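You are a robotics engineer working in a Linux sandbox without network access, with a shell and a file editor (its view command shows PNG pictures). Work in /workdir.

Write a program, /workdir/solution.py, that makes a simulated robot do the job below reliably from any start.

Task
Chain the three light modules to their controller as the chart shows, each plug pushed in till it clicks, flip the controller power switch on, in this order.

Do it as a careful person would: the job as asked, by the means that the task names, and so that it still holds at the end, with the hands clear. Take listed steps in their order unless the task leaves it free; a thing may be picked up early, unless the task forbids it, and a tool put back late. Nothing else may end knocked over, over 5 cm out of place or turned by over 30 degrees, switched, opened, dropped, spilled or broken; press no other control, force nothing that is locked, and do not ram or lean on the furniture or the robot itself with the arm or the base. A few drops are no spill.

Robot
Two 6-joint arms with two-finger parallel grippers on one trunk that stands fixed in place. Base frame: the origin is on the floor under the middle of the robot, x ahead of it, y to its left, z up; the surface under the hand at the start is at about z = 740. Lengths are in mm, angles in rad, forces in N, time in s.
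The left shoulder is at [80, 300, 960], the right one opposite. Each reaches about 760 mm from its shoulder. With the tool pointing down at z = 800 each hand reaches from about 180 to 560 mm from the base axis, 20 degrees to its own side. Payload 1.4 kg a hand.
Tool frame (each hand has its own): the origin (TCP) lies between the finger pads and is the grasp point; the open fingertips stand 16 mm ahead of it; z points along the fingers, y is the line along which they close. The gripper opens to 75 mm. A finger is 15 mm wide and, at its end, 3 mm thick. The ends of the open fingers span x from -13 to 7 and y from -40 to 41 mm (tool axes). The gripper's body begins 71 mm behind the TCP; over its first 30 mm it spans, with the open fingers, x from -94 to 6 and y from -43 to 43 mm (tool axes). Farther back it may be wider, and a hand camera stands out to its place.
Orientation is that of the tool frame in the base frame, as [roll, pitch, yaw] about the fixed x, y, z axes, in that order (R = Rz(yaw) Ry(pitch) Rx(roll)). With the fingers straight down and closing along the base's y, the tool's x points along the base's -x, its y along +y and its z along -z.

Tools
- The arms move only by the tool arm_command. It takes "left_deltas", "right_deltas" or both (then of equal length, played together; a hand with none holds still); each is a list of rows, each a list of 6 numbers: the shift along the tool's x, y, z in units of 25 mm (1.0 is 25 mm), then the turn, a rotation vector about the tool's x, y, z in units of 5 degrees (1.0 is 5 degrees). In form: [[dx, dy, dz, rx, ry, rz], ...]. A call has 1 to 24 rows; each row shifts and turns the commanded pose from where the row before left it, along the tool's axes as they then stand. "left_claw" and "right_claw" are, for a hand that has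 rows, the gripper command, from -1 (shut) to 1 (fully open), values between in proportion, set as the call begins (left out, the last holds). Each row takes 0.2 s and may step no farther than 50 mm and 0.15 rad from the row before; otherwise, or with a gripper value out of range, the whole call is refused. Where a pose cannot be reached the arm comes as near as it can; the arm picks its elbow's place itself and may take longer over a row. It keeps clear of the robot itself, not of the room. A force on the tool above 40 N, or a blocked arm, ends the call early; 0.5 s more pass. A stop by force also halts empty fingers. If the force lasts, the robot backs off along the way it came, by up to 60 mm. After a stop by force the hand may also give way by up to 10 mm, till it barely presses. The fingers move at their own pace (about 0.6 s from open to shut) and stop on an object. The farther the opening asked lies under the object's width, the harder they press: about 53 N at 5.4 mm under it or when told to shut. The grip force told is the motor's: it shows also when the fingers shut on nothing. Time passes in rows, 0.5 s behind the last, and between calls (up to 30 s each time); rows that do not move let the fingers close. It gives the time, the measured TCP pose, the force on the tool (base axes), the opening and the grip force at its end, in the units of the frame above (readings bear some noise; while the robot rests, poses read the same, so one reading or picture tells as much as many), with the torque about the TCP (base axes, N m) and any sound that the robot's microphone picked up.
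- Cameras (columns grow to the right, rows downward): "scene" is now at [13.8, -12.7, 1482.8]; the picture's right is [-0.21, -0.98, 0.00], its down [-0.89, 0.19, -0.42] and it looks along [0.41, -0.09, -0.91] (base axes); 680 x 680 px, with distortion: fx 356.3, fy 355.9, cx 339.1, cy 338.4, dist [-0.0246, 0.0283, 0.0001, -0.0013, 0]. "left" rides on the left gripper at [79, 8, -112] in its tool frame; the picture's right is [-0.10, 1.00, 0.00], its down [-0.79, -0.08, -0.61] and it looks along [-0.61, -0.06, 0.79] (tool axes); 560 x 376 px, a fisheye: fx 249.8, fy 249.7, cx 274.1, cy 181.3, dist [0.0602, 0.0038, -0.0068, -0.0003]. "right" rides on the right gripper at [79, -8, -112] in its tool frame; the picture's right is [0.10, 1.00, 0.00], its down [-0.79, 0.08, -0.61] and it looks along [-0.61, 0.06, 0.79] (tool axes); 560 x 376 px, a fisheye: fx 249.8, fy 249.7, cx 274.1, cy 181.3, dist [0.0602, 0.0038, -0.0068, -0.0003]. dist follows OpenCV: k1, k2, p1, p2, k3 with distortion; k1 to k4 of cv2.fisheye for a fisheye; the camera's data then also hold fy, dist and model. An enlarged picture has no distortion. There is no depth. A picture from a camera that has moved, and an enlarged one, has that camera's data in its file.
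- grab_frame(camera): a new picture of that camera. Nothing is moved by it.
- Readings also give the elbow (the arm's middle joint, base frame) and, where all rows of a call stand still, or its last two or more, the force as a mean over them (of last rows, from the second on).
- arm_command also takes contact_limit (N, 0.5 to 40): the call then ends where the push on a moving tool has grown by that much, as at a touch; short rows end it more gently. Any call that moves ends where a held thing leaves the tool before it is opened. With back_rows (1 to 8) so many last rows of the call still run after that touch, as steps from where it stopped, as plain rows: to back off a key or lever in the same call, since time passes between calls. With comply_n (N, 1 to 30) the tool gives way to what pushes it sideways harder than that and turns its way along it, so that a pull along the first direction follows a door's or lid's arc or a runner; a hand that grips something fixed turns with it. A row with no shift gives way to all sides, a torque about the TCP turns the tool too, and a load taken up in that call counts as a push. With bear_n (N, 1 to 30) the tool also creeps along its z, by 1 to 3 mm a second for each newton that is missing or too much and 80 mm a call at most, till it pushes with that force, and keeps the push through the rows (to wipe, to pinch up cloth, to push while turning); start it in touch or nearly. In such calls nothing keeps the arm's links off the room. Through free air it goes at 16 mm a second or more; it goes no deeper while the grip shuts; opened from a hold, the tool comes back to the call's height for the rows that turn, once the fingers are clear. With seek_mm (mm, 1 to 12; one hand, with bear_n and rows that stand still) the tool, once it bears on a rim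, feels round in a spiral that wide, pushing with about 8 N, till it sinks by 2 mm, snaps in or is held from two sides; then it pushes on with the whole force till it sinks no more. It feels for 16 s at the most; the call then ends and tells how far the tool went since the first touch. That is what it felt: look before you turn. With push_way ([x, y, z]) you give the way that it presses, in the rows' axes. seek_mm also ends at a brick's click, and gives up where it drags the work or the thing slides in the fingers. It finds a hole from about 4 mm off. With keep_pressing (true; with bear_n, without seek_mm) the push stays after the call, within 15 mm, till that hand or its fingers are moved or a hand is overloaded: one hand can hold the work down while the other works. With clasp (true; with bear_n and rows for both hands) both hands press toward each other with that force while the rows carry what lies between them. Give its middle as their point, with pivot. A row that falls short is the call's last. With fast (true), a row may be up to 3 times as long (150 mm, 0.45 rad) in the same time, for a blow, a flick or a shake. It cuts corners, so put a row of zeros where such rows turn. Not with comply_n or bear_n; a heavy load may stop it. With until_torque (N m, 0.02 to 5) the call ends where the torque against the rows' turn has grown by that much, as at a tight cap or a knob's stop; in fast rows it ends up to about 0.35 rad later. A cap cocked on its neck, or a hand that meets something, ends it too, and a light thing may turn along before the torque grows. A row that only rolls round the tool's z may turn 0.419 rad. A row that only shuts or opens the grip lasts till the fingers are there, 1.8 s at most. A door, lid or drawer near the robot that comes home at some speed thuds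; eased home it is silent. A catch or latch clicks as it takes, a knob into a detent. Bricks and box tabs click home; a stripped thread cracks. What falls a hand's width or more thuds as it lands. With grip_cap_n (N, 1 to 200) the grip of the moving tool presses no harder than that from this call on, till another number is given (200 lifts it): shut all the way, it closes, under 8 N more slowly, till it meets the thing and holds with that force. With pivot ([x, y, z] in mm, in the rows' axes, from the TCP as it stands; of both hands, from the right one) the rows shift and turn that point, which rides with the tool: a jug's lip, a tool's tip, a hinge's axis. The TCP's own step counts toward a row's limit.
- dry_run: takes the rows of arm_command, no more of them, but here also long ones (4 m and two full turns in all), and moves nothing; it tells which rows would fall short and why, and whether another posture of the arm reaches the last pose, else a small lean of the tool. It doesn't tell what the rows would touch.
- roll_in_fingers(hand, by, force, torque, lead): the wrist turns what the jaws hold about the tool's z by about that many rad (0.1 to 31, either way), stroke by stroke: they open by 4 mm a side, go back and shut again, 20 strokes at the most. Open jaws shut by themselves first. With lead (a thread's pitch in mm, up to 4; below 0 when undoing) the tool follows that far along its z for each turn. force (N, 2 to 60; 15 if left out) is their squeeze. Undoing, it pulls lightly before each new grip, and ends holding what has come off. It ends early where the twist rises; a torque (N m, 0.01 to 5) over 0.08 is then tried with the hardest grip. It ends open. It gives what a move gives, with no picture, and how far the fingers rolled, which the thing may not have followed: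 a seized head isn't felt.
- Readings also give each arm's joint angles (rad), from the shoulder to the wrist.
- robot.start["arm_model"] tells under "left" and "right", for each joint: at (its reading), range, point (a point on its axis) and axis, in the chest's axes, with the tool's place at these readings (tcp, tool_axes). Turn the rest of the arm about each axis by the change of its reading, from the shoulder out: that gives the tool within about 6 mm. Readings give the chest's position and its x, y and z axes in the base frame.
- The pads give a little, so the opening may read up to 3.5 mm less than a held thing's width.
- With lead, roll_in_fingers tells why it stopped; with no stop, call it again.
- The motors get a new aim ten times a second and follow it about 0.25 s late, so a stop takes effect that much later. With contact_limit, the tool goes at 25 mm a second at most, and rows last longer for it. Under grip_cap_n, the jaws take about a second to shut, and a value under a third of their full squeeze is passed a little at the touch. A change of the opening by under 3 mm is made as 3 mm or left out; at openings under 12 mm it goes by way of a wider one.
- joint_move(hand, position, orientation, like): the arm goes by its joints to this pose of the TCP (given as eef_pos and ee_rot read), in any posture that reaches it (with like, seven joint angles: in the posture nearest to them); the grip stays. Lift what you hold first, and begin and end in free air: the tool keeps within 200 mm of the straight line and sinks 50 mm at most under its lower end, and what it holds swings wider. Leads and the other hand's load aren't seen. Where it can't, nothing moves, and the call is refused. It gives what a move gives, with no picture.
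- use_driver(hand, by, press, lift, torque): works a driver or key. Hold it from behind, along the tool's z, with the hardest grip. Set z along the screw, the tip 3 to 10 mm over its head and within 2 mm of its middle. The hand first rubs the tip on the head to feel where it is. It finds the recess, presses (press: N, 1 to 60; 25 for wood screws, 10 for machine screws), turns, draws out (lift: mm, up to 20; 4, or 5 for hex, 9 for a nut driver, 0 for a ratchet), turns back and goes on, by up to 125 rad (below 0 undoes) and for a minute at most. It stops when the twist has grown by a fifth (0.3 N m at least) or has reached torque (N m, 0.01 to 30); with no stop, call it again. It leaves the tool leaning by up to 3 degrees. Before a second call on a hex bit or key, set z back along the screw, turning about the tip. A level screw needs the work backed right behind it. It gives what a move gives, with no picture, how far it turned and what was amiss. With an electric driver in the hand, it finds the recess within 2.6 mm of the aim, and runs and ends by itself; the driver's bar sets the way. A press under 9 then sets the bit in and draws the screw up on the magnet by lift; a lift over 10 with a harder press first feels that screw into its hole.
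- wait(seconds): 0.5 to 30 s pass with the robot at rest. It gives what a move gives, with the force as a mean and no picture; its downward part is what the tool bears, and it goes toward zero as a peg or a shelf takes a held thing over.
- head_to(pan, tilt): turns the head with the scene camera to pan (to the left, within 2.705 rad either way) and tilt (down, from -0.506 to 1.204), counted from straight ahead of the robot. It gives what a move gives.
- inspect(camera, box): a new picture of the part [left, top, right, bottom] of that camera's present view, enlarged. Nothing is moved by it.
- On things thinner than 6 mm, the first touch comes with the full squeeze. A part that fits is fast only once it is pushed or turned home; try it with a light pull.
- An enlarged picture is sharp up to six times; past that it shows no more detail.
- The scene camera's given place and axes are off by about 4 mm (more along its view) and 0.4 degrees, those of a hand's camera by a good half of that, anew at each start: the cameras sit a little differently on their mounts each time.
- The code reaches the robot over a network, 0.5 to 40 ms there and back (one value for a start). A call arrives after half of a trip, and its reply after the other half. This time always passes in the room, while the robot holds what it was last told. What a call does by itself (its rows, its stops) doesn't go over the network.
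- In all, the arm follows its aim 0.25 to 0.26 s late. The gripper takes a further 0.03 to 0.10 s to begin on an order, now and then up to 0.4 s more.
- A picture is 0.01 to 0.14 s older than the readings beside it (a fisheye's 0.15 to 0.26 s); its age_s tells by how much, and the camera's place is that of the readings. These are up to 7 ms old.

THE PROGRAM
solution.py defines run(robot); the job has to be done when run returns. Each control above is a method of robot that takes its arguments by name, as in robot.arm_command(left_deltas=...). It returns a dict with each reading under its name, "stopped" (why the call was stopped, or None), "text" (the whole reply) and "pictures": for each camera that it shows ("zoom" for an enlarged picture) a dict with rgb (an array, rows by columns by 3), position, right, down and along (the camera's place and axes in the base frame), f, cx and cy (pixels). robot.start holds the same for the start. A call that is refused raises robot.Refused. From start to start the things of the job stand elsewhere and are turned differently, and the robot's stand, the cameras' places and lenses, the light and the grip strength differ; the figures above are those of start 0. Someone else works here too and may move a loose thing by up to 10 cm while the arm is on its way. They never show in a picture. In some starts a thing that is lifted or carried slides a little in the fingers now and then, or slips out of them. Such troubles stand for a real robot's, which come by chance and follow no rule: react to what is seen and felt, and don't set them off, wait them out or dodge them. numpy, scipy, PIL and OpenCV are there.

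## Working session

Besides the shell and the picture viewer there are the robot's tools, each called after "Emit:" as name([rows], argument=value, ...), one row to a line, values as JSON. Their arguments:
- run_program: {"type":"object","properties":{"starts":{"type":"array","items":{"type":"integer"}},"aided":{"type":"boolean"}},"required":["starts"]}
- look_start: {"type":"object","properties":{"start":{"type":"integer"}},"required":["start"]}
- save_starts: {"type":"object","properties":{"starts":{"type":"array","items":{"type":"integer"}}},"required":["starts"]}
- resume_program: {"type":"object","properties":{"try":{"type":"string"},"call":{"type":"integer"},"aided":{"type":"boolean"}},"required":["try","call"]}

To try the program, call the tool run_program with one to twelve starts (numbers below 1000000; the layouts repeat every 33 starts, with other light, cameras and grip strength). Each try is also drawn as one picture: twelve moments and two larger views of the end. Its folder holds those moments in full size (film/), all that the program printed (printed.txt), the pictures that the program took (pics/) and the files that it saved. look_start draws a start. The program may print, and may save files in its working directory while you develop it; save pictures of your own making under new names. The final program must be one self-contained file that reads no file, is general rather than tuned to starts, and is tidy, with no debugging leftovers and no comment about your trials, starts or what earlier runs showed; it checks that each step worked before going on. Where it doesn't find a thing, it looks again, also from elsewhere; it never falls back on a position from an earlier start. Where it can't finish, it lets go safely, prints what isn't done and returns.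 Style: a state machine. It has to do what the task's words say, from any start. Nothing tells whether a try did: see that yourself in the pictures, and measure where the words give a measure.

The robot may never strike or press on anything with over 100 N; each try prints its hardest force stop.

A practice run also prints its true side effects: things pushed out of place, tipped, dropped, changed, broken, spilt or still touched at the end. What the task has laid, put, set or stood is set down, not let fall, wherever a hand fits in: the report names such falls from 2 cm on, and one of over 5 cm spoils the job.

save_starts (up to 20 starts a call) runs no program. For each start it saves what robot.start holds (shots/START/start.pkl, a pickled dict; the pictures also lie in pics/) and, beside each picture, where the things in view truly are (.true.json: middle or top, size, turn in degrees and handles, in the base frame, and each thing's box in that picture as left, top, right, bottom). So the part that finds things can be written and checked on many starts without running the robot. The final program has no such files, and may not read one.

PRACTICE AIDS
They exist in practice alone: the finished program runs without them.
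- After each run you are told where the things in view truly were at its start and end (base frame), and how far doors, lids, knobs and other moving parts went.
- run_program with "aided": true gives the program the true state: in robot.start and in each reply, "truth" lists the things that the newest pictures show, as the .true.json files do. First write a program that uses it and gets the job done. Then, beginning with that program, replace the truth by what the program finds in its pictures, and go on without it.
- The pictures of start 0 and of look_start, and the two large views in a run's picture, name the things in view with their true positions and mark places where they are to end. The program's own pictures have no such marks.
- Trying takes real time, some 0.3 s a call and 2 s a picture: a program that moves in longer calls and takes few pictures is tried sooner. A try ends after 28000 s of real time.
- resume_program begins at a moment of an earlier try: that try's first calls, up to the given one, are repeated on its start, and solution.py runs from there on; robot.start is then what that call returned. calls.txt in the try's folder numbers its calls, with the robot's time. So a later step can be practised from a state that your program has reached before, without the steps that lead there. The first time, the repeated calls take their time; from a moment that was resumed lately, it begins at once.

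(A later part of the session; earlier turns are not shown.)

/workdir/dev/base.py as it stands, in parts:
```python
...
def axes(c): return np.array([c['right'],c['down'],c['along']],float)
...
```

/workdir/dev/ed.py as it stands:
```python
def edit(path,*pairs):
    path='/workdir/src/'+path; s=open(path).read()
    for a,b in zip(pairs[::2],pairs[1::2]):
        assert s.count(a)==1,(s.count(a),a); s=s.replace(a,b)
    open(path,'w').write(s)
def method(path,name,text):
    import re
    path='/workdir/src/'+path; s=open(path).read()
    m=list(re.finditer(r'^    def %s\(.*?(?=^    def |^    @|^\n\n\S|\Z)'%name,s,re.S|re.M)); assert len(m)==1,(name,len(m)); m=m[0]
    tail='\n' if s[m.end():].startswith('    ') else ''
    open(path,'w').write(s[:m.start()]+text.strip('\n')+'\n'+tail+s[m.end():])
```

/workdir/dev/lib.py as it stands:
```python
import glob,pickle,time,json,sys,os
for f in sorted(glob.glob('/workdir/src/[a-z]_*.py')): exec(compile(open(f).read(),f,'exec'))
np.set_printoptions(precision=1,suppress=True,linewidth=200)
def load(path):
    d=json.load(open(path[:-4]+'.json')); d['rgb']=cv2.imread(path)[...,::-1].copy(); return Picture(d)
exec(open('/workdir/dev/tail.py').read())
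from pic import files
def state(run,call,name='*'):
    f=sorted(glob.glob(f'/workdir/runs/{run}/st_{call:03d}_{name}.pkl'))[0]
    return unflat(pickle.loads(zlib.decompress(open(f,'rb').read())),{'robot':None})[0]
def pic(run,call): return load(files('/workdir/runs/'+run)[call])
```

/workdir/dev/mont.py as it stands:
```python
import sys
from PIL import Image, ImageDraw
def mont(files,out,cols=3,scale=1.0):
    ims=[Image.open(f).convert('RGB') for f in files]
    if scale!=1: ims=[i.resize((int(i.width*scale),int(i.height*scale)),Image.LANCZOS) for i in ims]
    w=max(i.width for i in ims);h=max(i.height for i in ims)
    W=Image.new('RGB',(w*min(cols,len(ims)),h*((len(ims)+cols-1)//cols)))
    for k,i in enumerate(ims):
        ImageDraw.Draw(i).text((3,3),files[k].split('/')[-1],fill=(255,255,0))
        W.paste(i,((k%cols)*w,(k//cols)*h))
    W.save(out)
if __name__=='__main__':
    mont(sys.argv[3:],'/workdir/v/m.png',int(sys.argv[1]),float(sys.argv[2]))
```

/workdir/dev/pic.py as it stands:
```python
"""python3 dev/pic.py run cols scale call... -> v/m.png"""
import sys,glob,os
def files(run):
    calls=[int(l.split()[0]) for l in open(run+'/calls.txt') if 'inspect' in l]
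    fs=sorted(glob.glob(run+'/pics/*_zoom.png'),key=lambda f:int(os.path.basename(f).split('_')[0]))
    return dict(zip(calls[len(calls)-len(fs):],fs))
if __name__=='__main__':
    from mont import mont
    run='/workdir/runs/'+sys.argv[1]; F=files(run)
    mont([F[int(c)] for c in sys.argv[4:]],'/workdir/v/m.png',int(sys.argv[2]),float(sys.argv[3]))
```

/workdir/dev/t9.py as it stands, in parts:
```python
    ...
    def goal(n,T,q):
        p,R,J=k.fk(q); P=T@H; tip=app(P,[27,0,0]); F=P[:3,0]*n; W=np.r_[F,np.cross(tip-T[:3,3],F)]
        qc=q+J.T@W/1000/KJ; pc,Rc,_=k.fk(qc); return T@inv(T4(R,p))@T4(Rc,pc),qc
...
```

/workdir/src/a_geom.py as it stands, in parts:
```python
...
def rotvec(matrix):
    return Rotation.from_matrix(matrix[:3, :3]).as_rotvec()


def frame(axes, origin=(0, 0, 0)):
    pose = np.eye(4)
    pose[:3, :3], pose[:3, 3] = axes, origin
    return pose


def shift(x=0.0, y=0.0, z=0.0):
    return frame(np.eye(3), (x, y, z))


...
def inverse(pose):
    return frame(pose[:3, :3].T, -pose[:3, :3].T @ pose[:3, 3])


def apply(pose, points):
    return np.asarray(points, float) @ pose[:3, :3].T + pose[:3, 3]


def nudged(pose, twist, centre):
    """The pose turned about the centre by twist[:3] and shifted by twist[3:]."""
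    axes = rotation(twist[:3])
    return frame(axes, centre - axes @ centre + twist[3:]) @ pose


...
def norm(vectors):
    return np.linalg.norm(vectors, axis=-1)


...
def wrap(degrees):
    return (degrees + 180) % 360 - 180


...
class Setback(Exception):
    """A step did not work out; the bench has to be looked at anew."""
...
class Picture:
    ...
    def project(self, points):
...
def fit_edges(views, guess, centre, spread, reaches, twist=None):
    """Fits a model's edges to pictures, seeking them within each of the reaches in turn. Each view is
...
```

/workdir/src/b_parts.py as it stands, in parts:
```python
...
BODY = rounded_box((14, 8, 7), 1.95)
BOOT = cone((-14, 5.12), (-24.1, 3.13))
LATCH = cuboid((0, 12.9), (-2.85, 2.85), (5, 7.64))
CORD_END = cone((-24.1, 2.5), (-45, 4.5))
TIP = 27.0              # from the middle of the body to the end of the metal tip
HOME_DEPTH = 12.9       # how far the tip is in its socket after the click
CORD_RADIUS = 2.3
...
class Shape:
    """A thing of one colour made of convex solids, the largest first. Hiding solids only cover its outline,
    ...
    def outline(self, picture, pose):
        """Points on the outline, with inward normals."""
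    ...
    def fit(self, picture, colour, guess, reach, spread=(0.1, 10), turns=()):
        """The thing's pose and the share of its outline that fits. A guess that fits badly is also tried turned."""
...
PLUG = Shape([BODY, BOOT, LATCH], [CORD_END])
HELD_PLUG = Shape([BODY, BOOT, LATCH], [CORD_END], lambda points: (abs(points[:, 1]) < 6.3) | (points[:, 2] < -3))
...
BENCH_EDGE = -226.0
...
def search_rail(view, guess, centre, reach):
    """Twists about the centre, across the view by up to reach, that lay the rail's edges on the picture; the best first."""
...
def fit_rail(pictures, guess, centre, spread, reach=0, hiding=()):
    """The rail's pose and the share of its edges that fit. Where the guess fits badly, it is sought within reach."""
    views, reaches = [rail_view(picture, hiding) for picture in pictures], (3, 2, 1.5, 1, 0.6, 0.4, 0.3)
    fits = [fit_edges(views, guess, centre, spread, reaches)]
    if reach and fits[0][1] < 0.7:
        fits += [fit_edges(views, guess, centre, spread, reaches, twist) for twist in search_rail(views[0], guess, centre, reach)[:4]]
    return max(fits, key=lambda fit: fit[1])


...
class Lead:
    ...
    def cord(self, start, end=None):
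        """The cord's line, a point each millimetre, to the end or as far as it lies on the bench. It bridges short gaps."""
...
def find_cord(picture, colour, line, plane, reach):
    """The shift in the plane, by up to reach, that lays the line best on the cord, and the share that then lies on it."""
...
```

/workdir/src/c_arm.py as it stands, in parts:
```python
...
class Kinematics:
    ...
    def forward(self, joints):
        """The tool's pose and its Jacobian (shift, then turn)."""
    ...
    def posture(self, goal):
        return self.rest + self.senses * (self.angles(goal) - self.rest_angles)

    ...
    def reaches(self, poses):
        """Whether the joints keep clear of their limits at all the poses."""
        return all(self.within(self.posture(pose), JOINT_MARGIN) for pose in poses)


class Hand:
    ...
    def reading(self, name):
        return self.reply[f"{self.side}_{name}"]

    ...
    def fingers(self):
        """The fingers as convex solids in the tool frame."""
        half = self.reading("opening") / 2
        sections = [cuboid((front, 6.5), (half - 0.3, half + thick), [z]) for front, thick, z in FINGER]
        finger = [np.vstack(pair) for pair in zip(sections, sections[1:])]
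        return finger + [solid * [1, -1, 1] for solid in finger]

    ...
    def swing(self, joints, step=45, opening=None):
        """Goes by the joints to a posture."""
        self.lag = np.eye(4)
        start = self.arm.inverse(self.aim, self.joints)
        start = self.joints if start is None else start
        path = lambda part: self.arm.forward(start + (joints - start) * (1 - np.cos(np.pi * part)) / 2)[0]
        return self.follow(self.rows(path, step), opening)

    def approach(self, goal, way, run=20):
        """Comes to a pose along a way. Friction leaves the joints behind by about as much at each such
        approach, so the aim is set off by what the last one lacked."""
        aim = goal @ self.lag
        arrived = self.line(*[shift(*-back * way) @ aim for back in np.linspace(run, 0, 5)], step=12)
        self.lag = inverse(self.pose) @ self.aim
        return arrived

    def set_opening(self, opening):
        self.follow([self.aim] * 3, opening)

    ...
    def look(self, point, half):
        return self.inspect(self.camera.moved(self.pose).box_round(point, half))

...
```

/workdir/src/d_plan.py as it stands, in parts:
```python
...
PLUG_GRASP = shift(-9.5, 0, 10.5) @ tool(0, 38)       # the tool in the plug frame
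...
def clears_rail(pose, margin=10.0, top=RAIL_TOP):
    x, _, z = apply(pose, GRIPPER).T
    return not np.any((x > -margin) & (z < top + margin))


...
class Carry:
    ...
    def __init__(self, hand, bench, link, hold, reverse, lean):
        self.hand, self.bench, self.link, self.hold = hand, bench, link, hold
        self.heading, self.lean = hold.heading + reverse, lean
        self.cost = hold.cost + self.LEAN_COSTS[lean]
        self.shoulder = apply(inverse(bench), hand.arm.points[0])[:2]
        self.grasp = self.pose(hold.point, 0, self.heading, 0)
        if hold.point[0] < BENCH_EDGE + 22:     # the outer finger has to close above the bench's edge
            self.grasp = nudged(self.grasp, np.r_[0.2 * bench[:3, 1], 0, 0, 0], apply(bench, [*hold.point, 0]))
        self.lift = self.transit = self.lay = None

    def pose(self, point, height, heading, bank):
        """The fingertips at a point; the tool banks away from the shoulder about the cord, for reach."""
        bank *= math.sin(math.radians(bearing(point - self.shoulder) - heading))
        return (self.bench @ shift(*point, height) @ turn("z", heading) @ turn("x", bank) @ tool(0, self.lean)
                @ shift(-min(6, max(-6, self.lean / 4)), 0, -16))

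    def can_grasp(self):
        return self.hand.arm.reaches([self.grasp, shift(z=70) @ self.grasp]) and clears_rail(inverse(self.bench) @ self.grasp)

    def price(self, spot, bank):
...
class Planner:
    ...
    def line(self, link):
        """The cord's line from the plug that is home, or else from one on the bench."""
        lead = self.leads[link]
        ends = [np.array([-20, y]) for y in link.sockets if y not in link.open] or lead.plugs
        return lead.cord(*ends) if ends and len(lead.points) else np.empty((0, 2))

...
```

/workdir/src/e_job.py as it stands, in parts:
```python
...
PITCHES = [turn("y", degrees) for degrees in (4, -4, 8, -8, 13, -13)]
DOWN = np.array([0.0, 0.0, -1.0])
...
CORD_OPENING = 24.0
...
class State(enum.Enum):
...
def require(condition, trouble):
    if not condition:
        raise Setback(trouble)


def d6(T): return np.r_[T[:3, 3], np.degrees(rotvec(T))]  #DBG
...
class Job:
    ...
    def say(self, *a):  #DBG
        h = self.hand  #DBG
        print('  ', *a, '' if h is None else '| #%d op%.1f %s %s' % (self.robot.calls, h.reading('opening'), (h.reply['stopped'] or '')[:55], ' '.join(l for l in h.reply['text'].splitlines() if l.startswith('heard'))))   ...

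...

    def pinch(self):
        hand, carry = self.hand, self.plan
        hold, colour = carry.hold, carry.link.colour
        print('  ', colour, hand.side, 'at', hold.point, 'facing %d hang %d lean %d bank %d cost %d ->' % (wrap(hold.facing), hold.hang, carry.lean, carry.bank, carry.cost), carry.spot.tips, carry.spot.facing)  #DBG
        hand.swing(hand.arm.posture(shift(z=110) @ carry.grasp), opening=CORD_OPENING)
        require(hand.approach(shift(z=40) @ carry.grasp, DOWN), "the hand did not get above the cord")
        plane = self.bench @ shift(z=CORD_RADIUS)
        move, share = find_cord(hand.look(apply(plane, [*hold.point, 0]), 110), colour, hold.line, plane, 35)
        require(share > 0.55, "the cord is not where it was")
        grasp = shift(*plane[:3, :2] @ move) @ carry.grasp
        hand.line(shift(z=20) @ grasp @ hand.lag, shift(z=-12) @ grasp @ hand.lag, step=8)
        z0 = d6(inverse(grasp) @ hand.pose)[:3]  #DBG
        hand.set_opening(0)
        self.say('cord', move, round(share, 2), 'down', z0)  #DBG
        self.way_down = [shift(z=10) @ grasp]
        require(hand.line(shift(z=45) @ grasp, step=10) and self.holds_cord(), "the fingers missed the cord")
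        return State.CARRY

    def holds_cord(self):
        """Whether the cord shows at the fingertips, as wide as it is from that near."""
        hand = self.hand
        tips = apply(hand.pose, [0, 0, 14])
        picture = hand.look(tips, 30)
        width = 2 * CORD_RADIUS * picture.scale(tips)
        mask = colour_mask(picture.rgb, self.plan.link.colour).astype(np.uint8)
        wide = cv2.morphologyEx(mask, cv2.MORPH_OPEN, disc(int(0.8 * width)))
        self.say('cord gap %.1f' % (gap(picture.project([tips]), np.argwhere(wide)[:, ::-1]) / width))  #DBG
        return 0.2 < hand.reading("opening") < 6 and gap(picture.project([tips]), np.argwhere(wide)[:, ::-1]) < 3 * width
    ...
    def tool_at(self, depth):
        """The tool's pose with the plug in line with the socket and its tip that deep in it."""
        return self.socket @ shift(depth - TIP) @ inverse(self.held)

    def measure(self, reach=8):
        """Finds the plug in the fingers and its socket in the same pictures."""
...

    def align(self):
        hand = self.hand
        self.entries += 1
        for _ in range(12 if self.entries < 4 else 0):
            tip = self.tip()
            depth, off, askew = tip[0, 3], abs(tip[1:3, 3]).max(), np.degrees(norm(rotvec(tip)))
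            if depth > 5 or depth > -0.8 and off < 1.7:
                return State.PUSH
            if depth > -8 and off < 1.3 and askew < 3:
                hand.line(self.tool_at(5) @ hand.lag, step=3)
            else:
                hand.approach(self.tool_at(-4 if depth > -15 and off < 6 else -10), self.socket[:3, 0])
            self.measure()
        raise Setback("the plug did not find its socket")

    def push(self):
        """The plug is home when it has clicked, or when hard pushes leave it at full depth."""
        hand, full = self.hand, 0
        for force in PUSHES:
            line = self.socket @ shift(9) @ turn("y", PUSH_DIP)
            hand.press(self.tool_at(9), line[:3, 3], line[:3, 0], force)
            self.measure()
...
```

View /workdir/v/m.png

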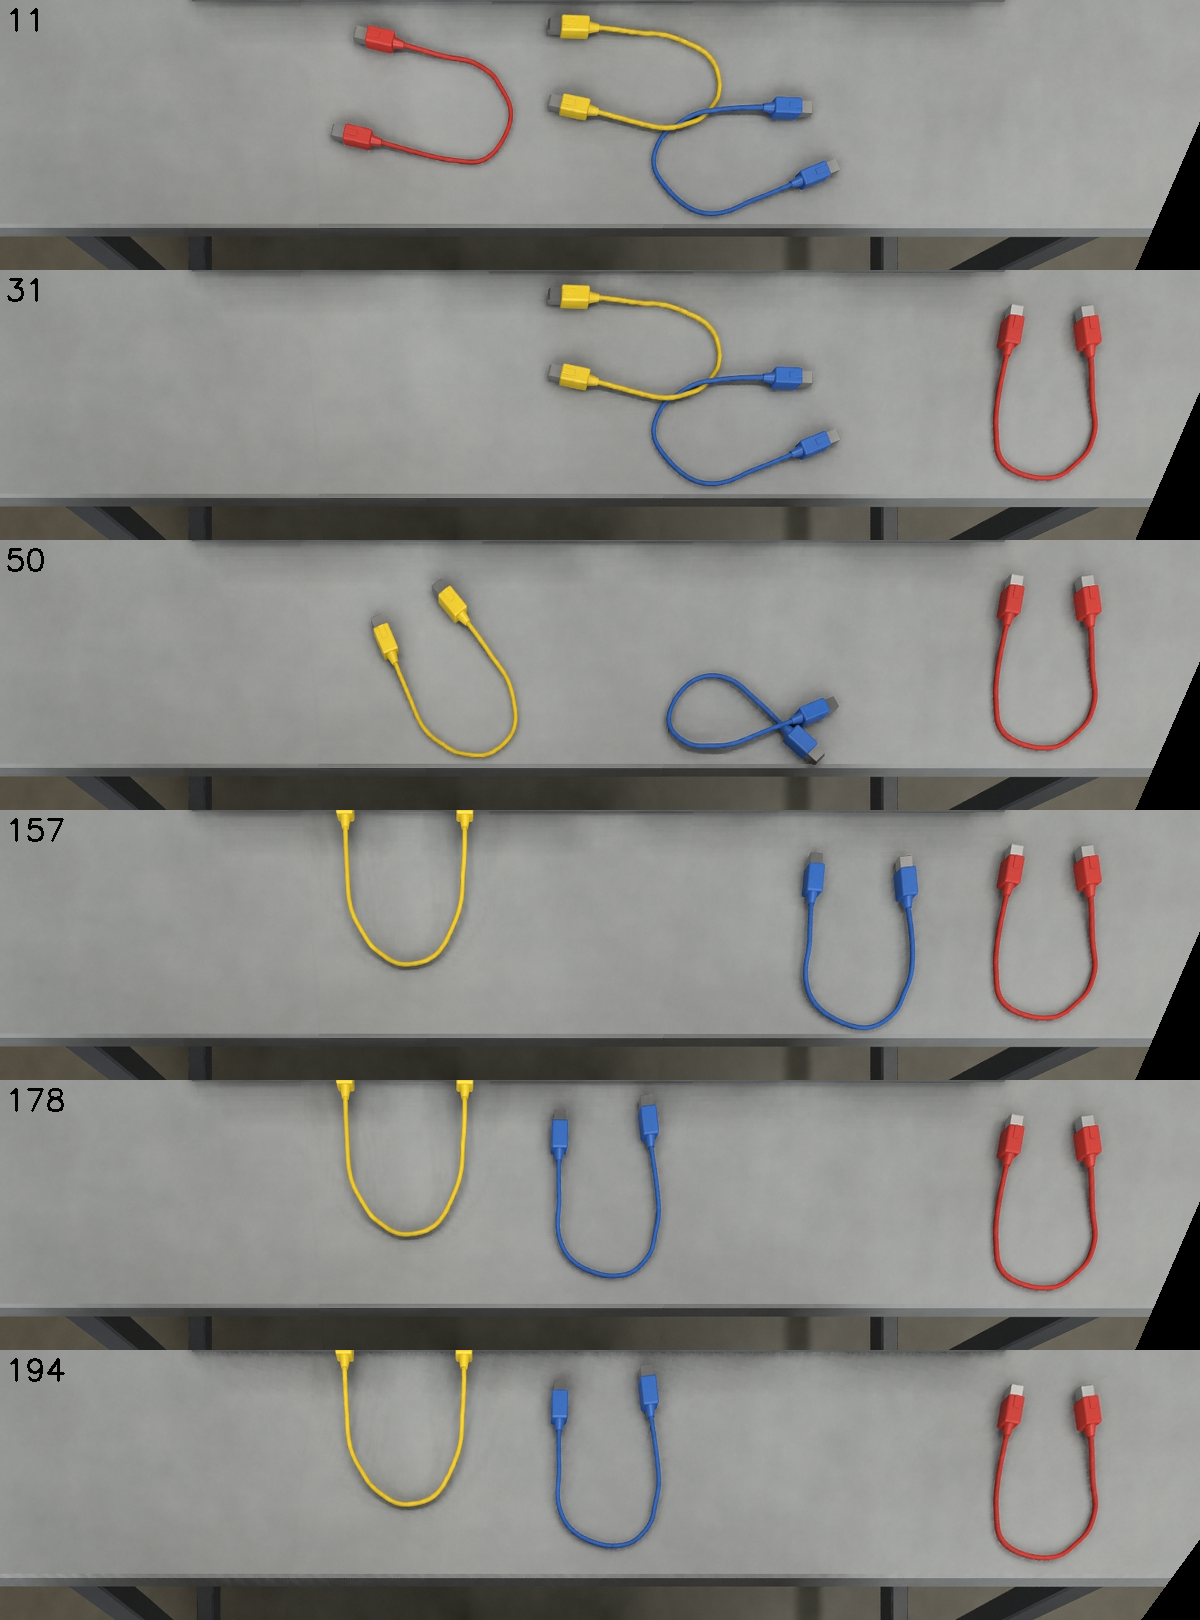

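```bash
cd /workdir/dev; grep -H 'tip .*H \[' ../runs/02[67]*/printed.txt | awk '{ for(i=1;i<=NF;i++) if ($i=="H") { if ($(i-1)<0.72) print } }' | cut -c1-170; cat ed.py; ls
```

```text
../runs/027_start64/printed.txt:   tip [-23.2  -2.4 -10.3   0.3   3.9  -1.5] 0.99 0.64 H [-7.2 -0.9 11.1 -0.3 -0.2] | #129 op15.2  
../runs/027_start64/printed.txt:   tip [-22.   -7.6 -11.7  -2.4   0.4   0.9] 0.97 0.47 H [-8.2 -1.1 11.   0.2 -0.5] | #208 op15.2  
../runs/027_start64/printed.txt:   tip [-23.2  -6.4 -10.9  -0.5   2.8   3. ] 1.00 0.56 H [-8.3 -1.1 11.7 -0.1 -0.3] | #254 op15.0  
../runs/027_start64/printed.txt:   tip [-26.8  -1.6   9.1  -3.4  -1.7   4.5] 0.90 0.52 H [-12.2  -1.5   9.9  -0.    0.5] | #319 op15.2  
../runs/027_start64/printed.txt:   tip [-19.  -18.9  -7.6  -1.9   4.3   4.2] 0.99 0.47 H [-8.9 -0.8 10.6 -0.6 -0.6] | #387 op15.2  
../runs/027_start64/printed.txt:   tip [-19.6   0.3   0.9  -3.9  -6.2   1. ] 0.97 0.46 H [-10.2  -1.6   9.8  -0.1  -0.2] | #433 op15.0  
def edit(path,*pairs):
    path='/workdir/src/'+path; s=open(path).read()
    for a,b in zip(pairs[::2],pairs[1::2]):
        assert s.count(a)==1,(s.count(a),a); s=s.replace(a,b)
    open(path,'w').write(s)
def method(path,name,text):
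    import re
    path='/workdir/src/'+path; s=open(path).read()
    m=list(re.finditer(r'^    def %s\(.*?(?=^    def |^    @|^\n\n\S|\Z)'%name,s,re.S|re.M)); assert len(m)==1,(name,len(m)); m=m[0]
    tail='\n' if s[m.end():].startswith('    ') else ''
    open(path,'w').write(s[:m.start()]+text.strip('\n')+'\n'+tail+s[m.end():])
a.py
an1.py
base.py
cal.pkl
calib.py
calplug.py
ed.py
exp.py
lib.py
model.py
mont.py
o1.py
o2.py
o3.py
o4.py
o5.py
o6.py
o7.py
o8.py
p1.py
p2.py
p3.py
p4.py
p5.py
pic.py
plot.py
sum.py
t1.py
t10.py
t11.py
t12.py
t13.py
t2.py
t3.py
t4.py
t5.py
t6.py
t7.py
t8.py
t9.py
tail.py
top.py
vis.py
x1.py
x2.py
x30.py
```

```bash
cd /workdir/dev; cat > o9.py <<'E'
exec(open('lib.py').read())
def inputs(run,call):
    self=state(run,call,'ALIGN'); hand,y=self.hand,self.plan.socket
    close,wide=pic(run,call-1),pic(run,call)
    plug=hand.pose@self.held; rail=self.rail
    seated = [rail @ shift(HOME_DEPTH - TIP, other) for link in self.links for other in link.sockets if other not in link.open]
    hiding = [apply(pose, solid) for pose in seated + [plug] for solid in PLUG.solids]
    hiding += [apply(hand.pose @ shift(y=self.held[1, 3]), solid) for solid in hand.fingers()]
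    return wide,close,rail,apply(rail,[0,y,0]),hiding,y,plug
if __name__=='__main__':
  for call in (129,208,254,319,387,433):
    wide,close,rail,c,hiding,y,plug=inputs('027_start64',call)
    out=[]
    for k in range(3):
        t=time.time()
        rail,share=fit_rail([wide,close],rail,apply(rail,[0,y,0]),(0.06,10),25,hiding)
        out.append('%s %.2f %.1fs'%(d6(inverse(rail@shift(y=y))@plug@shift(TIP)),share,time.time()-t))
    print(call,*out,sep='\n   ')
E
python3 o9.py; python3 pic.py 027_start64 4 0.5 318 319 386 387 432 433 207 208
```

```text
129
   [-23.2  -2.4 -10.3   0.3   3.9  -1.5] 0.64 0.3s
   [-20.5  -2.9 -10.6   0.6   5.3   0.4] 0.85 0.4s
   [-20.5  -2.9 -10.6   0.6   5.3   0.4] 0.85 0.0s
208
   [-22.   -7.6 -11.7  -2.4   0.4   0.9] 0.47 0.3s
   [-18.  -10.1 -11.3  -2.6   4.6   0.2] 0.95 0.0s
   [-18.  -10.1 -11.3  -2.6   4.6   0.2] 0.95 0.0s
254
   [-23.2  -6.4 -10.9  -0.5   2.8   3. ] 0.56 0.3s
   [-20.9  -5.3 -10.5  -1.    5.9   0.1] 0.77 0.4s
   [-20.9  -5.3 -10.5  -1.    5.9   0.1] 0.77 0.0s
319
   [-26.8  -1.6   9.1  -3.4  -1.7   4.5] 0.52 0.4s
   [-17.7  -4.3   7.6  -3.6  -0.9   2.8] 0.84 0.4s
   [-17.7  -4.3   7.6  -3.6  -0.9   2.8] 0.84 0.0s
387
   [-19.  -18.9  -7.6  -1.9   4.3   4.2] 0.47 0.3s
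   [-17.3 -17.6  -7.7  -2.2   5.    1.6] 0.59 0.3s
   [-14.1 -17.   -8.4  -2.9   6.3  -1.5] 0.70 0.3s
433
   [-19.6   0.3   0.9  -3.9  -6.2   1. ] 0.46 0.4s
   [-17.9  -3.7   2.6  -3.7  -0.1   2. ] 0.74 0.3s
   [-17.9  -3.7   2.6  -3.7  -0.    2. ] 0.74 0.0s
```

View /workdir/v/m.png

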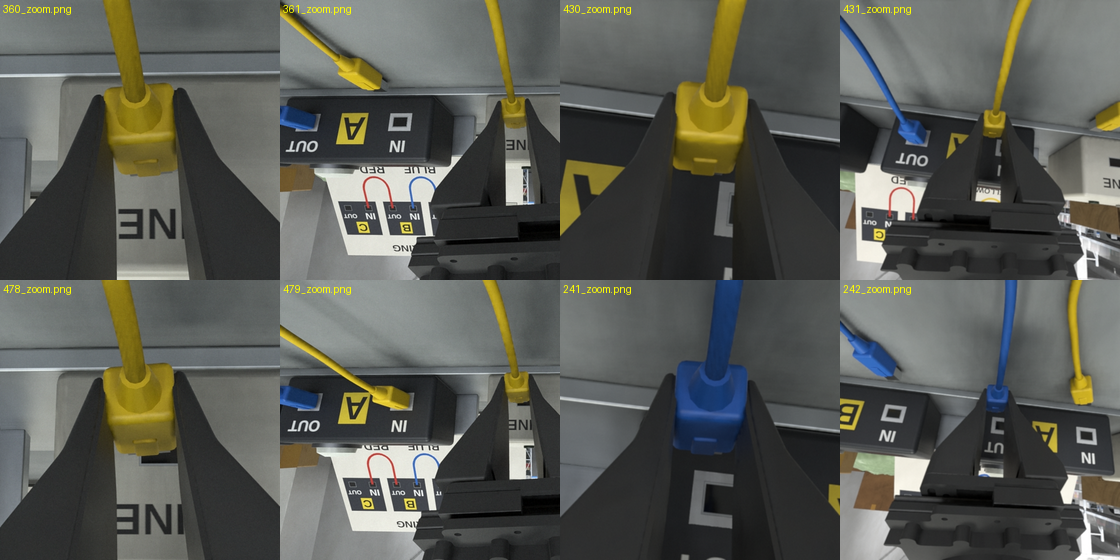

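```bash
cd /workdir/dev; cat > p6.py <<'E'
from ed import *
edit('b_parts.py','''    fits = [fit_edges(views, guess, centre, spread, reaches)]
    if reach and fits[0][1] < 0.7:
        fits += [fit_edges(views, guess, centre, spread, reaches, twist) for twist in search_rail(views[0], guess, centre, reach)[:4]]
    return max(fits, key=lambda fit: fit[1])
''','''    best = fit_edges(views, guess, centre, spread, reaches)
    for _ in range(4 if reach else 0):
        if best[1] > 0.72:
            break
        twists = [None] + search_rail(views[0], guess, centre, reach)[:4]
        best = max([best] + [fit_edges(views, guess, centre, spread, reaches, twist) for twist in twists], key=lambda fit: fit[1])
        guess, centre = best[0], apply(best[0] @ inverse(guess), centre)
    return best
''')
edit('d_plan.py','''        if hold.point[0] < BENCH_EDGE + 22:     # the outer finger has to close above the bench's edge
            self.grasp = nudged(self.grasp, np.r_[0.2 * bench[:3, 1], 0, 0, 0], apply(bench, [*hold.point, 0]))
''','',
'''    def can_grasp(self):
        return self.hand.arm.reaches([self.grasp, shift(z=70) @ self.grasp]) and clears_rail(inverse(self.bench) @ self.grasp)
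''','''    def tilted(self, angle):
        """The grasp with the side toward the bench's edge raised."""
        return nudged(self.grasp, np.r_[angle * self.bench[:3, 1], 0, 0, 0], apply(self.bench, [*self.hold.point, 0]))

    def can_grasp(self):
        return self.hand.arm.reaches([self.grasp, shift(z=70) @ self.grasp]) and clears_rail(inverse(self.bench) @ self.grasp)
''')
edit('c_arm.py','''    def set_opening(self, opening):
''','''    def touch_down(self, goal):
        """Goes down to a pose, and on until the bench holds the fingertips up."""
        self.line(shift(z=20) @ goal @ self.lag, step=8)
        for depth in (12, 20, 28):
            self.line(shift(z=-depth) @ goal @ self.lag, step=8)
            if self.pose[2, 3] > goal[2, 3] - depth + 4:
                return

    def set_opening(self, opening):
''')
edit('e_job.py')
method('e_job.py','pinch','''
    def pinch(self):
        """At the bench's edge the hand tilts, so that the outer finger closes above the edge; too much, and it passes over the cord."""
        hand, carry = self.hand, self.plan
        hold, colour = carry.hold, carry.link.colour
        print('  ', colour, hand.side, 'at', hold.point, 'facing %d hang %d lean %d bank %d cost %d ->' % (wrap(hold.facing), hold.hang, carry.lean, carry.bank, carry.cost), carry.spot.tips, carry.spot.facing)  #DBG
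        plane, tilt = self.bench @ shift(z=CORD_RADIUS), 0.06 if hold.point[0] < BENCH_EDGE + 16 else 0
        hand.swing(hand.arm.posture(shift(z=110) @ carry.grasp), opening=CORD_OPENING)
        for _ in range(4):
            require(hand.approach(shift(z=40) @ carry.tilted(tilt), DOWN), "the hand did not get above the cord")
            move, share = find_cord(hand.look(apply(plane, [*hold.point, 0]), 110), colour, hold.line, plane, 35)
            require(share > 0.55, "the cord is not where it was")
            grasp = shift(*plane[:3, :2] @ move) @ carry.tilted(tilt)
            hand.touch_down(grasp)
            z0 = d6(inverse(grasp) @ hand.pose)[:3]  #DBG
            hand.set_opening(12)
            hand.set_opening(0)
            self.say('cord', move, round(share, 2), 'down', z0, 'tilt %.2f' % tilt)  #DBG
            self.way_down, blocked = [shift(z=10) @ grasp], hand.reading("opening") > 6
            if not blocked and hand.line(shift(z=45) @ grasp, step=10) and self.holds_cord():
                return State.CARRY
            tilt += 0.09 if blocked else -0.06
            self.way_down = []
            hand.set_opening(CORD_OPENING)
            hand.line(shift(z=60) @ grasp, step=15)
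        raise Setback("the fingers missed the cord")
''')
method('e_job.py','align','''
    def align(self):
        """Brings the tip before the socket and then forward. On the rim it is slid toward the middle."""
        hand, slides = self.hand, 0
        self.entries += 1
        for _ in range(16 if self.entries < 4 else 0):
            tip = self.tip()
            depth, off, askew = tip[0, 3], abs(tip[1:3, 3]).max(), np.degrees(norm(rotvec(tip)))
            if depth > 5 or depth > -0.8 and off < 1.3:
                return State.PUSH
            if depth > -0.8 and off < 4.5 and askew < 4 and slides < 3:
                slides += 1
                hand.line(shift(*self.socket[:3, :3] @ [1, *-1.3 * tip[1:3, 3]]) @ hand.aim, step=1.5)
            elif -8 < depth <= -0.8 and off < 2.3 and askew < 3:
                hand.line(self.tool_at(5) @ inverse(hand.pose) @ hand.aim, step=3)
            else:
                slides = 0
                hand.approach(self.tool_at(-4 if depth > -15 and off < 6 else -10), self.socket[:3, 0])
            self.measure()
        raise Setback("the plug did not find its socket")
''')
E
python3 p6.py; python3 o9.py | grep -A1 '^[0-9]'; cd ..; ./mk resume 027_start2 151
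```

```text
129
   [-20.5  -2.9 -10.6   0.6   5.3   0.4] 0.85 0.7s
--
208
   [-18.  -10.1 -11.3  -2.6   4.6   0.2] 0.95 0.7s
--
254
   [-20.9  -5.3 -10.5  -1.    5.9   0.1] 0.77 0.6s
--
319
   [-17.7  -4.3   7.6  -3.6  -0.9   2.8] 0.84 0.8s
--
387
   [-14.1 -17.   -8.4  -2.9   6.3  -1.5] 0.70 1.1s
--
433
   [-17.9  -3.7   2.6  -3.7  -0.1   2. ] 0.74 0.7s
runs/027_start2/st_151_PINCH.pkl
1380 solution.py
```

Emit:
resume_program(try="027_start2", call=151, aided=true)

```text
start 2: the program ran to its end; ended at 592 s after 277 calls; force stops 1, the hardest at 40 N; side effects: none; picture: runs/029_start2/film.png
truly, at the start (base frame, mm): yellow patch lead middle [373.0, -218.0, 743.0]; yellow plug middle [346.0, -113.0, 747.0], turned -13.0 degrees; yellow plug middle [445.0, -140.0, 747.0], turned -14.0 degrees; blue patch lead middle [404.0, -253.0, 746.0]; blue plug middle [454.0, -352.0, 747.0], turned 179.0 degrees; blue plug middle [336.0, -339.0, 747.0], turned 170.0 degrees; red patch lead middle [394.0, 57.0, 743.0]; red plug middle [339.0, 148.0, 747.0], turned 3.0 degrees; red plug middle [439.0, 153.0, 747.0], turned 3.0 degrees; controller power switch middle [555.0, 170.0, 819.0], turned to -7.0 degrees (shut -7.0, open 7.0); wiring chart middle [788.0, -101.0, 873.0], turned -95.0 degrees
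truly, at the end (base frame, mm): yellow patch lead middle [401.0, 52.0, 761.0]; yellow plug middle [492.0, 110.0, 776.0], turned -89.0 degrees; yellow plug middle [492.0, -5.0, 776.0], turned -90.0 degrees; blue patch lead middle [401.0, -149.0, 758.0]; blue plug middle [492.0, -95.0, 776.0], turned -90.0 degrees; blue plug middle [492.0, -205.0, 775.0], turned -90.0 degrees; red patch lead middle [401.0, -350.0, 761.0]; red plug middle [492.0, -295.0, 776.0], turned -90.0 degrees; red plug middle [492.0, -405.0, 776.0], turned -90.0 degrees; controller power switch middle [555.0, 170.0, 819.0], turned to 7.0 degrees (shut -7.0, open 7.0)
truly, parts that move: controller power switch turns from -7 (shut) to 7 (open) degrees: -7 at the start, -7 to 7 on the way, 7 at the end
```

```bash
cd /workdir; grep -v '^ *$' runs/029_start2/printed.txt | cut -c1-165
```

```text
   blue left at [-224.6  119.1] facing -18 hang 190 lean 12 bank 0 cost 34 -> [-17.  85.] 0
   cord [13. -1.] 0.99 down [1.2 1.9 6.1] tilt 0.06 | #159 op0.0  
   cord gap 5.2 | #161 op0.0  
   cord [ 8. -1.] 0.78 down [-0.2  2.   6.1] tilt 0.00 | #169 op0.0  
   cord gap 5.7 | #171 op0.0  
   cord [ 7. -2.] 0.94 down [1.3 2.  6. ] tilt -0.06 | #179 op2.6  
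   cord gap 1.1 | #181 op2.6  
   cord gap 1.5 | #185 op2.6  
SURVEY 189
   [('y', [[-159, -227, 76], [-61, -254, 74]]), ('b', [[-66, 139, -4], [-54, 69, 16]])] [-405, -515]
   yellow right at [-146.5 -378.8] facing 74 hang 190 lean 12 bank 25 cost 52 -> [-44.  -57.5] 30
   cord [-10.   1.] 0.88 down [-0.1  0.7 13.4] tilt 0.00 | #202 op2.4  
   cord gap 1.9 | #204 op2.1  
   cord gap 1.7 | #208 op2.1  
SURVEY 212
   [('y', [[-134, -31, 36], [-68, -89, 48]]), ('b', [[-66, 139, -4], [-54, 69, 16]])] [-405, -515]
   yellow right to -115 
   plug [-19.2 -22.8  -6.1  -7.2   2.3   3.3] 0.95 0.87 0.64 0.61 | #221 op33.5  
   plug [ -3.5  -8.1 -15.2   0.7   1.1   2.2] 0.96 0.88 0.55 0.66 | #229 op34.1  
   miss [-3.4  1.1  1.6] 0.9 | #231 op34.1  
   miss [ 0.2 -0.3  1.7] 0.93 | #233 op34.1  
   tip [-36.9   5.9  21.9   0.6  -2.4  -1.3] 1.00 0.92 H [-6.7 -0.6 12.6  0.3 -0.7] | #238 op15.0  
   tip [-9.4 -0.9 -0.8 -0.1  0.   0.1] 0.86 0.91 H  | #241 op15.0  
   tip [-4.   1.1  0.1 -0.   0.2 -0. ] 0.85 0.92 H  | #244 op15.0  
   tip [ 2.2  0.1  0.  -0.1  0.7  0. ] 0.85 0.90 H  | #247 op15.0  
   tip [ 7.8  0.5  0.1  0.4 -0.2 -0.1] 0.97 0.81 H [-6.7 -0.3 13.   0.2 -0.8] | #250 op15.0  
   tip [13.2 -0.1  0.2  0.8 -0.8 -0.2] 1.00 0.86 H [-6.5 -0.2 12.8  0.2 -0.8] | #253 op15.0  heard: snap
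SURVEY 256
   [('y', [[-112, 12, 36]]), ('b', [[-66, 139, -4], [-54, 69, 16]])] [-115, -405, -515]
   yellow left to 0 
   plug [-15.3 -22.6  -5.1  -7.2   1.2   3.2] 0.97 0.89 0.59 0.61 | #266 op33.5  
   miss [-1.1 -2.6  0.6] 0.97 | #268 op33.5  
   tip [-35.   15.5   1.7   5.2   3.1  -1.6] 0.97 0.86 H [-10.    0.6  10.6   0.4  -0.6] | #273 op15.1  
   tip [-9.  -0.6  1.7  0.1  0.1 -0. ] 0.77 0.92 H  | #276 op15.0  
   tip [-3.8 -0.7 -0.8 -0.3  0.2  0. ] 0.83 0.93 H  | #279 op15.0  
   tip [ 2.5 -0.2 -0.1 -0.3  0.6  0. ] 0.84 0.93 H  | #282 op15.0  
   tip [ 9.3  0.  -0.3 -0.7  0.   0.3] 0.84 0.86 H [-10.4   0.4  10.4   0.3  -0.6] | #285 op15.0  
   tip [13.8  0.2 -0.1 -1.  -0.6  0.8] 0.84 0.93 H [-10.    0.8  10.2   0.3  -0.6] | #288 op15.0 stopped in row 8 (left hand): the force on the tool pas heard: snap
SURVEY 291
   [('b', [[-66, 139, -4], [-54, 69, 16]])] [0, -115, -405, -515]
   blue left at [-204.1   89.1] facing 20 hang 190 lean 12 bank 60 cost 33 -> [ -17. -235.] 0
   cord [  6. -12.] 0.92 down [1.7 2.3 6. ] tilt 0.00 | #303 op3.1  
   cord gap 1.2 | #305 op3.1  
   cord gap 1.1 | #309 op3.0  
SURVEY 313
   [('b', [[-34, -179, -8], [-56, -268, 4]])] [0, -115, -405, -515]
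   blue right to -205 
   plug [ -0.5  -4.6 -18.7  -0.3   2.    3.1] 0.98 0.90 0.54 0.70 | #323 op34.0  
   plug [ -0.9  -2.7 -16.9  -0.8   2.    1.7] 0.97 0.89 0.51 0.64 | #329 op34.0  
   miss [-3.2 -1.9  2.1] 0.91 | #331 op33.9  
   miss [-2.4  0.3  1.7] 0.94 | #333 op33.9  
   tip [-31.    0.8  16.9   0.4  -3.2  -1.3] 0.83 0.82 H [-15.4  -0.8  14.   -0.1   2. ] | #338 op15.0  
   tip [-7.4  0.5 -2.  -0.1 -1.4 -0.2] 0.72 0.88 H  | #341 op15.0  
   tip [ 5.1  0.7 -1.2 -0.1  0.   0.3] 0.70 0.88 H [-16.8  -1.   15.5  -0.    3.1] | #344 op15.0  
   tip [ 5.6 -2.9 -2.  -0.1  0.2 -0. ] 0.74 0.83 H [-17.1  -0.4  15.6  -0.1   3.2] | #347 op15.0  
   tip [ 7.2 -2.7 -0.9  0.1  0.4  0.2] 0.68 0.81 H [-17.   -0.6  15.6  -0.1   3.4] | #350 op15.0  
   tip [-12.1 -12.3  -9.2  -1.2   5.4  -0.7] 0.79 0.78 H  | #353 op15.0 stopped in row 10 (right hand): the arm was blocked; th 
   tip [ 4.8 11.5 11.7  1.4 -3.6  0.7] 0.81 0.96 H  | #356 op15.0  
   tip [ 4.6  1.4  7.1  0.7 -3.7 -1. ] 0.82 0.86 H  | #359 op15.0  
   tip [-9.6 -1.  -0.2 -0.1 -0.  -0.1] 0.71 0.88 H  | #362 op15.0  
   tip [-5.3  0.2 -0.9  0.   0.2  0.2] 0.77 0.88 H  | #365 op15.0  
   tip [ 3.   0.1  1.  -0.   0.8  0.1] 0.78 0.86 H  | #368 op15.0  
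   tip [13.   0.9 -1.1 -0.4  0.1 -0.3] 0.77 0.85 H [-15.2  -0.6  13.9   0.1   1. ] | #371 op15.0  
   tip [18.1  0.4 -1.  -0.1 -0.8  0. ] 0.80 0.86 H [-15.5  -0.7  14.5  -0.    0.9] | #374 op15.0 stopped in row 9 (right hand): the arm was blocked; the heard: snap
SURVEY 377
   [('b', [[-43, -280, 14]])] [0, -115, -205, -405, -515]
   blue right to -315 
   plug [ -1.1  -5.5 -18.8   0.1   1.7   2.9] 0.98 0.90 0.56 0.67 | #386 op34.0  
   miss [-4.  -0.1  1.9] 0.94 | #388 op34.0  
   miss [-1.  -0.4  1.8] 0.96 | #390 op34.0  
   tip [-28.1   4.3  24.4   0.9  -4.4  -1.8] 0.99 0.73 H [-8.9  0.  12.1 -0.1 -0.4] | #395 op15.0  
   tip [-8.6 -0.2  0.6 -0.1 -0.3 -0.6] 1.00 0.87 H  | #398 op15.0  
   tip [-3.6  0.1  0.9 -0.1 -0.3 -0.2] 1.00 0.87 H  | #401 op15.0  
   tip [ 3.   0.2 -0.  -0.   0.9  0. ] 0.96 0.86 H  | #404 op15.0  
   tip [ 8.8 -0.1 -0.2  0.3 -1.  -0.3] 0.79 0.82 H [-8.2 -0.2 12.2 -0.  -1.1] | #407 op15.0  
   tip [13.  -0.   0.3  0.3 -2.   0.1] 1.00 0.81 H [-8.7 -0.4 12.1 -0.  -1.2] | #410 op15.0  heard: snap
SURVEY 413
   [] [0, -115, -205, -315, -405, -515]
SWITCH 417
   rocker 20 [ 14.6 -14.3   2.6  -3.8  -4.6   1.9] 1.0 | #420 op0.0  
   rocker 20 [ 12.8 -15.6   0.3  -4.2  -4.3   1.8] 0.99 | #422 op0.0  
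   touch | #423 op0.0  
   press 10 | #424 op0.0  heard: click
```

```bash
cd /workdir/dev; cat > o10.py <<'E'
exec(open('lib.py').read())
from mont import mont
run='029_start2'
print(sorted(files('/workdir/runs/'+run))[-75:-40])
def draw(p,pose,shape,name):
    img=p.rgb[...,::-1].copy(); pts,n=shape.outline(p,pose)
    for u in p.project(apply(pose,pts)): cv2.circle(img,tuple((u*16).round().astype(int)),14,(0,255,0),-1,cv2.LINE_AA,4)
    cv2.imwrite(name,img); return name
fs=[]
for call in (338,395,273):
    job=state(run,call,'ALIGN'); p=pic(run,call-1)
    fs.append(draw(p,job.hand.pose@job.held,HELD_PLUG,f'/tmp/h{call}.png'))
mont(fs,'/workdir/v/m.png',3,0.9)
E
python3 o10.py
```

```text
[278, 279, 281, 282, 284, 285, 287, 288, 293, 294, 295, 299, 305, 307, 309, 316, 317, 318, 321, 323, 327, 329, 331, 333, 337, 338, 340, 341, 343, 344, 346, 347, 349, 350, 352]
```

View /workdir/v/m.png

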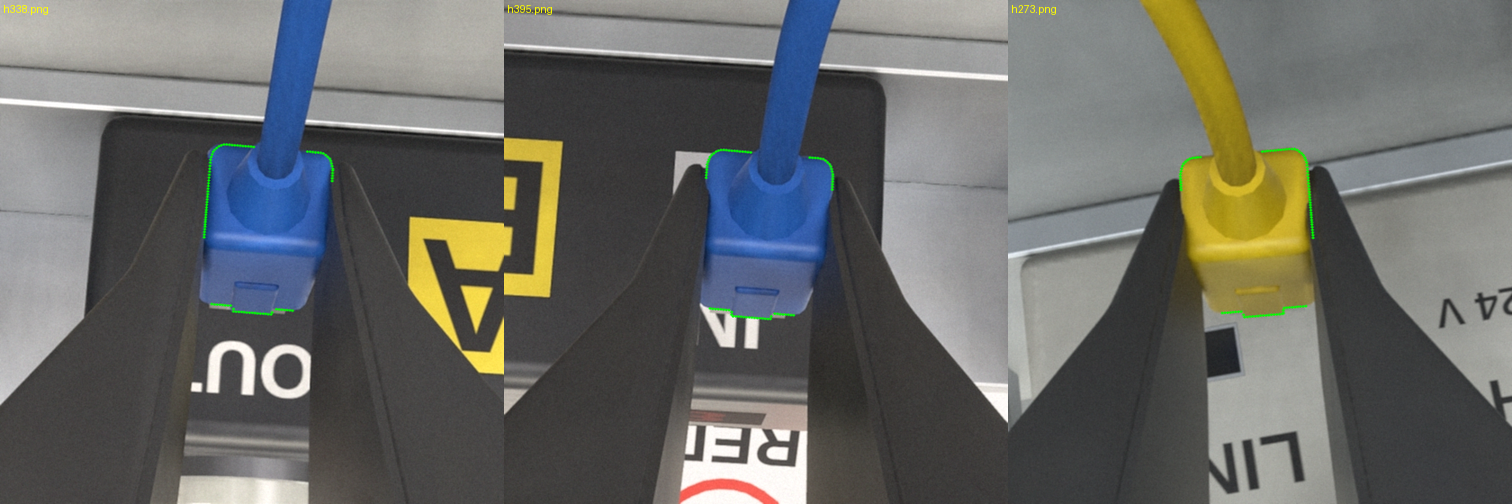

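```bash
cd /workdir/dev; cat > o11.py <<'E'
exec(open('lib.py').read())
cases=[]
for d in sorted(glob.glob('/workdir/runs/02[679]_start*')):
    run=os.path.basename(d); F=files(d)
    al=sorted(int(os.path.basename(f)[3:6]) for f in glob.glob(d+'/st_*_ALIGN.pkl'))
    pk=sorted(int(os.path.basename(f)[3:6]) for f in glob.glob(d+'/st_*_PICK.pkl'))
    for f in sorted(glob.glob(d+'/st_*_RELEASE.pkl')):
        call=int(os.path.basename(f)[3:6]); job=state(run,call,'RELEASE')
        p0=max(c for c in pk if c<call); a0=min(c for c in al if c>p0)
        calls=[c for c in F if a0-1<=c<call and c+1 in F]
        cases.append((run,call,job,[load(F[c]) for c in calls]))
def test(name,shape,spread=(0.1,5)):
    out=[]
    for run,call,job,pics in cases:
        cam=lambda p:frame(np.eye(3),p.place)@frame(p.axes.T)
        truth=job.socket@shift(HOME_DEPTH-TIP)
        tool_in=lambda p:None
        last=pics[-1]; held=inverse(PLUG_GRASP); ds=[];sh=[]
        for p in pics:
            place=job.hand.camera
            # hand pose from the picture's place: zoom axes differ, so fit in the tool frame through the last picture
            ds.append(p)
        plug=job.hand.pose@inverse(PLUG_GRASP)
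        for k in range(3): plug,share=shape.fit(last,job.plan.link.colour,plug,8,spread,PITCHES)
        t=d6(inverse(job.socket)@plug@shift(TIP)); out.append(np.r_[t,share])
    out=np.array(out); print(name,'mean',out.mean(0).round(2).tolist(),'sd',out.std(0).round(2).tolist(),'range',out[:,0].min().round(1),out[:,0].max().round(1))
    return out
if __name__=='__main__':
    print(len(cases))
    S=[BODY,BOOT,LATCH]
    a=test('old',HELD_PLUG)
    b=test('rear',Shape(S,[CORD_END],lambda p:(abs(p[:,1])<6.3)|(p[:,2]<-3)&(p[:,0]<-11.5)))
    c=test('rear4',Shape(S,[CORD_END],lambda p:(abs(p[:,1])<6.3)|(p[:,2]<-4.5)&(p[:,0]<-11.5)))
    d=test('none',Shape(S,[CORD_END],lambda p:(abs(p[:,1])<7.3)))
    e=test('all',PLUG)
    print(np.c_[a[:,0],b[:,0],c[:,0],d[:,0],e[:,0]].T)
E
python3 o11.py
```

```text
68
old mean [13.29, 0.12, 0.13, 0.02, -0.98, 0.05, 0.95] sd [0.84, 0.3, 0.23, 0.58, 0.53, 0.38, 0.07] range 10.1 18.4
rear mean [13.22, 0.13, 0.05, 0.04, -0.81, 0.08, 0.98] sd [0.57, 0.32, 0.8, 0.58, 1.21, 0.46, 0.04] range 10.1 14.6
rear4 mean [13.22, 0.13, 0.05, 0.04, -0.81, 0.07, 0.98] sd [0.56, 0.32, 0.81, 0.58, 1.2, 0.46, 0.05] range 10.1 14.5
none mean [13.73, 0.15, 0.07, 0.03, -1.17, 0.01, 0.96] sd [0.79, 0.37, 0.19, 0.58, 0.68, 0.59, 0.06] range 10.0 16.1
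all mean [14.41, 0.07, -0.11, 0.04, -1.35, -0.05, 0.74] sd [2.47, 0.45, 0.85, 0.59, 1.59, 0.53, 0.08] range 10.3 22.0
[[13.5 13.4 12.9 12.9 13.6 14.1 14.3 10.1 12.5 13.2 12.9 12.5 13.1 13.  13.6 13.6 13.2 13.2 13.3 12.6 14.4 13.1 13.1 13.1 13.  13.2 12.9 13.1 13.2 13.1 13.1 13.5 13.5 13.2 13.4 13.3 13.4 13.9 13.3
  13.2 13.1 12.7 13.3 13.7 13.3 13.3 13.  13.6 12.1 12.9 12.9 13.  13.1 13.3 13.  13.4 14.4 13.9 13.4 13.8 13.1 13.2 13.4 12.8 13.2 13.8 18.4 13. ]
 [13.4 13.4 13.  12.9 13.6 14.1 14.3 10.1 12.5 13.2 13.4 12.5 13.  13.  13.4 13.5 13.2 13.2 13.3 12.6 14.3 13.  13.1 13.1 13.  13.2 12.9 13.1 13.2 13.1 13.1 13.5 13.4 13.2 13.4 13.3 13.4 13.9 13.3
  13.2 13.2 12.6 13.3 13.7 13.3 13.3 13.  13.6 12.1 12.9 12.9 13.  13.1 13.3 13.  13.4 14.6 13.9 13.4 13.8 13.1 13.2 13.4 12.8 13.4 13.8 13.8 13. ]
 [13.3 13.3 13.  12.8 13.6 13.9 14.2 10.1 12.5 13.3 13.6 12.5 12.9 13.1 13.4 13.4 13.3 13.1 13.4 12.6 14.3 13.  13.1 13.1 13.  13.2 12.9 13.2 13.3 13.1 13.1 13.4 13.3 13.1 13.4 13.3 13.4 13.8 13.3
  13.2 13.1 12.6 13.4 13.8 13.4 13.3 13.  13.6 12.1 12.9 12.9 13.1 13.2 13.3 13.  13.5 14.5 13.9 13.4 13.8 13.1 13.2 13.3 12.9 13.3 13.9 13.7 13. ]
 [13.8 13.9 13.5 13.8 13.9 13.1 14.3 10.  13.2 14.2 12.4 13.2 13.  12.5 14.3 14.1 14.  13.4 14.7 14.4 13.9 12.6 12.7 13.2 13.7 14.1 13.3 13.8 14.  14.2 14.  13.7 14.4 13.1 13.5 13.2 13.2 14.  13.7
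  13.3 13.3 12.5 13.8 14.3 14.  13.6 14.  13.6 13.3 15.2 13.8 15.  14.2 15.2 14.2 14.1 16.1 14.3 14.1 14.5 14.1 12.9 13.7 13.2 14.1 13.9 13.5 13.7]
 [21.  13.6 13.1 20.3 13.8 14.2 14.4 10.3 12.6 13.3 13.4 12.6 15.8 20.2 19.3 19.2 13.3 13.2 13.3 12.7 22.  20.6 13.3 13.2 13.2 13.3 13.1 13.2 13.4 13.3 13.2 13.7 15.4 13.5 13.5 13.4 13.5 13.7 13.3
  13.3 13.2 12.8 13.5 13.8 13.3 13.4 13.1 13.7 12.2 13.  13.  12.9 13.3 13.3 13.3 13.6 14.7 18.  18.1 14.  13.3 17.9 13.6 13.1 13.5 13.8 20.3 13.4]]
```

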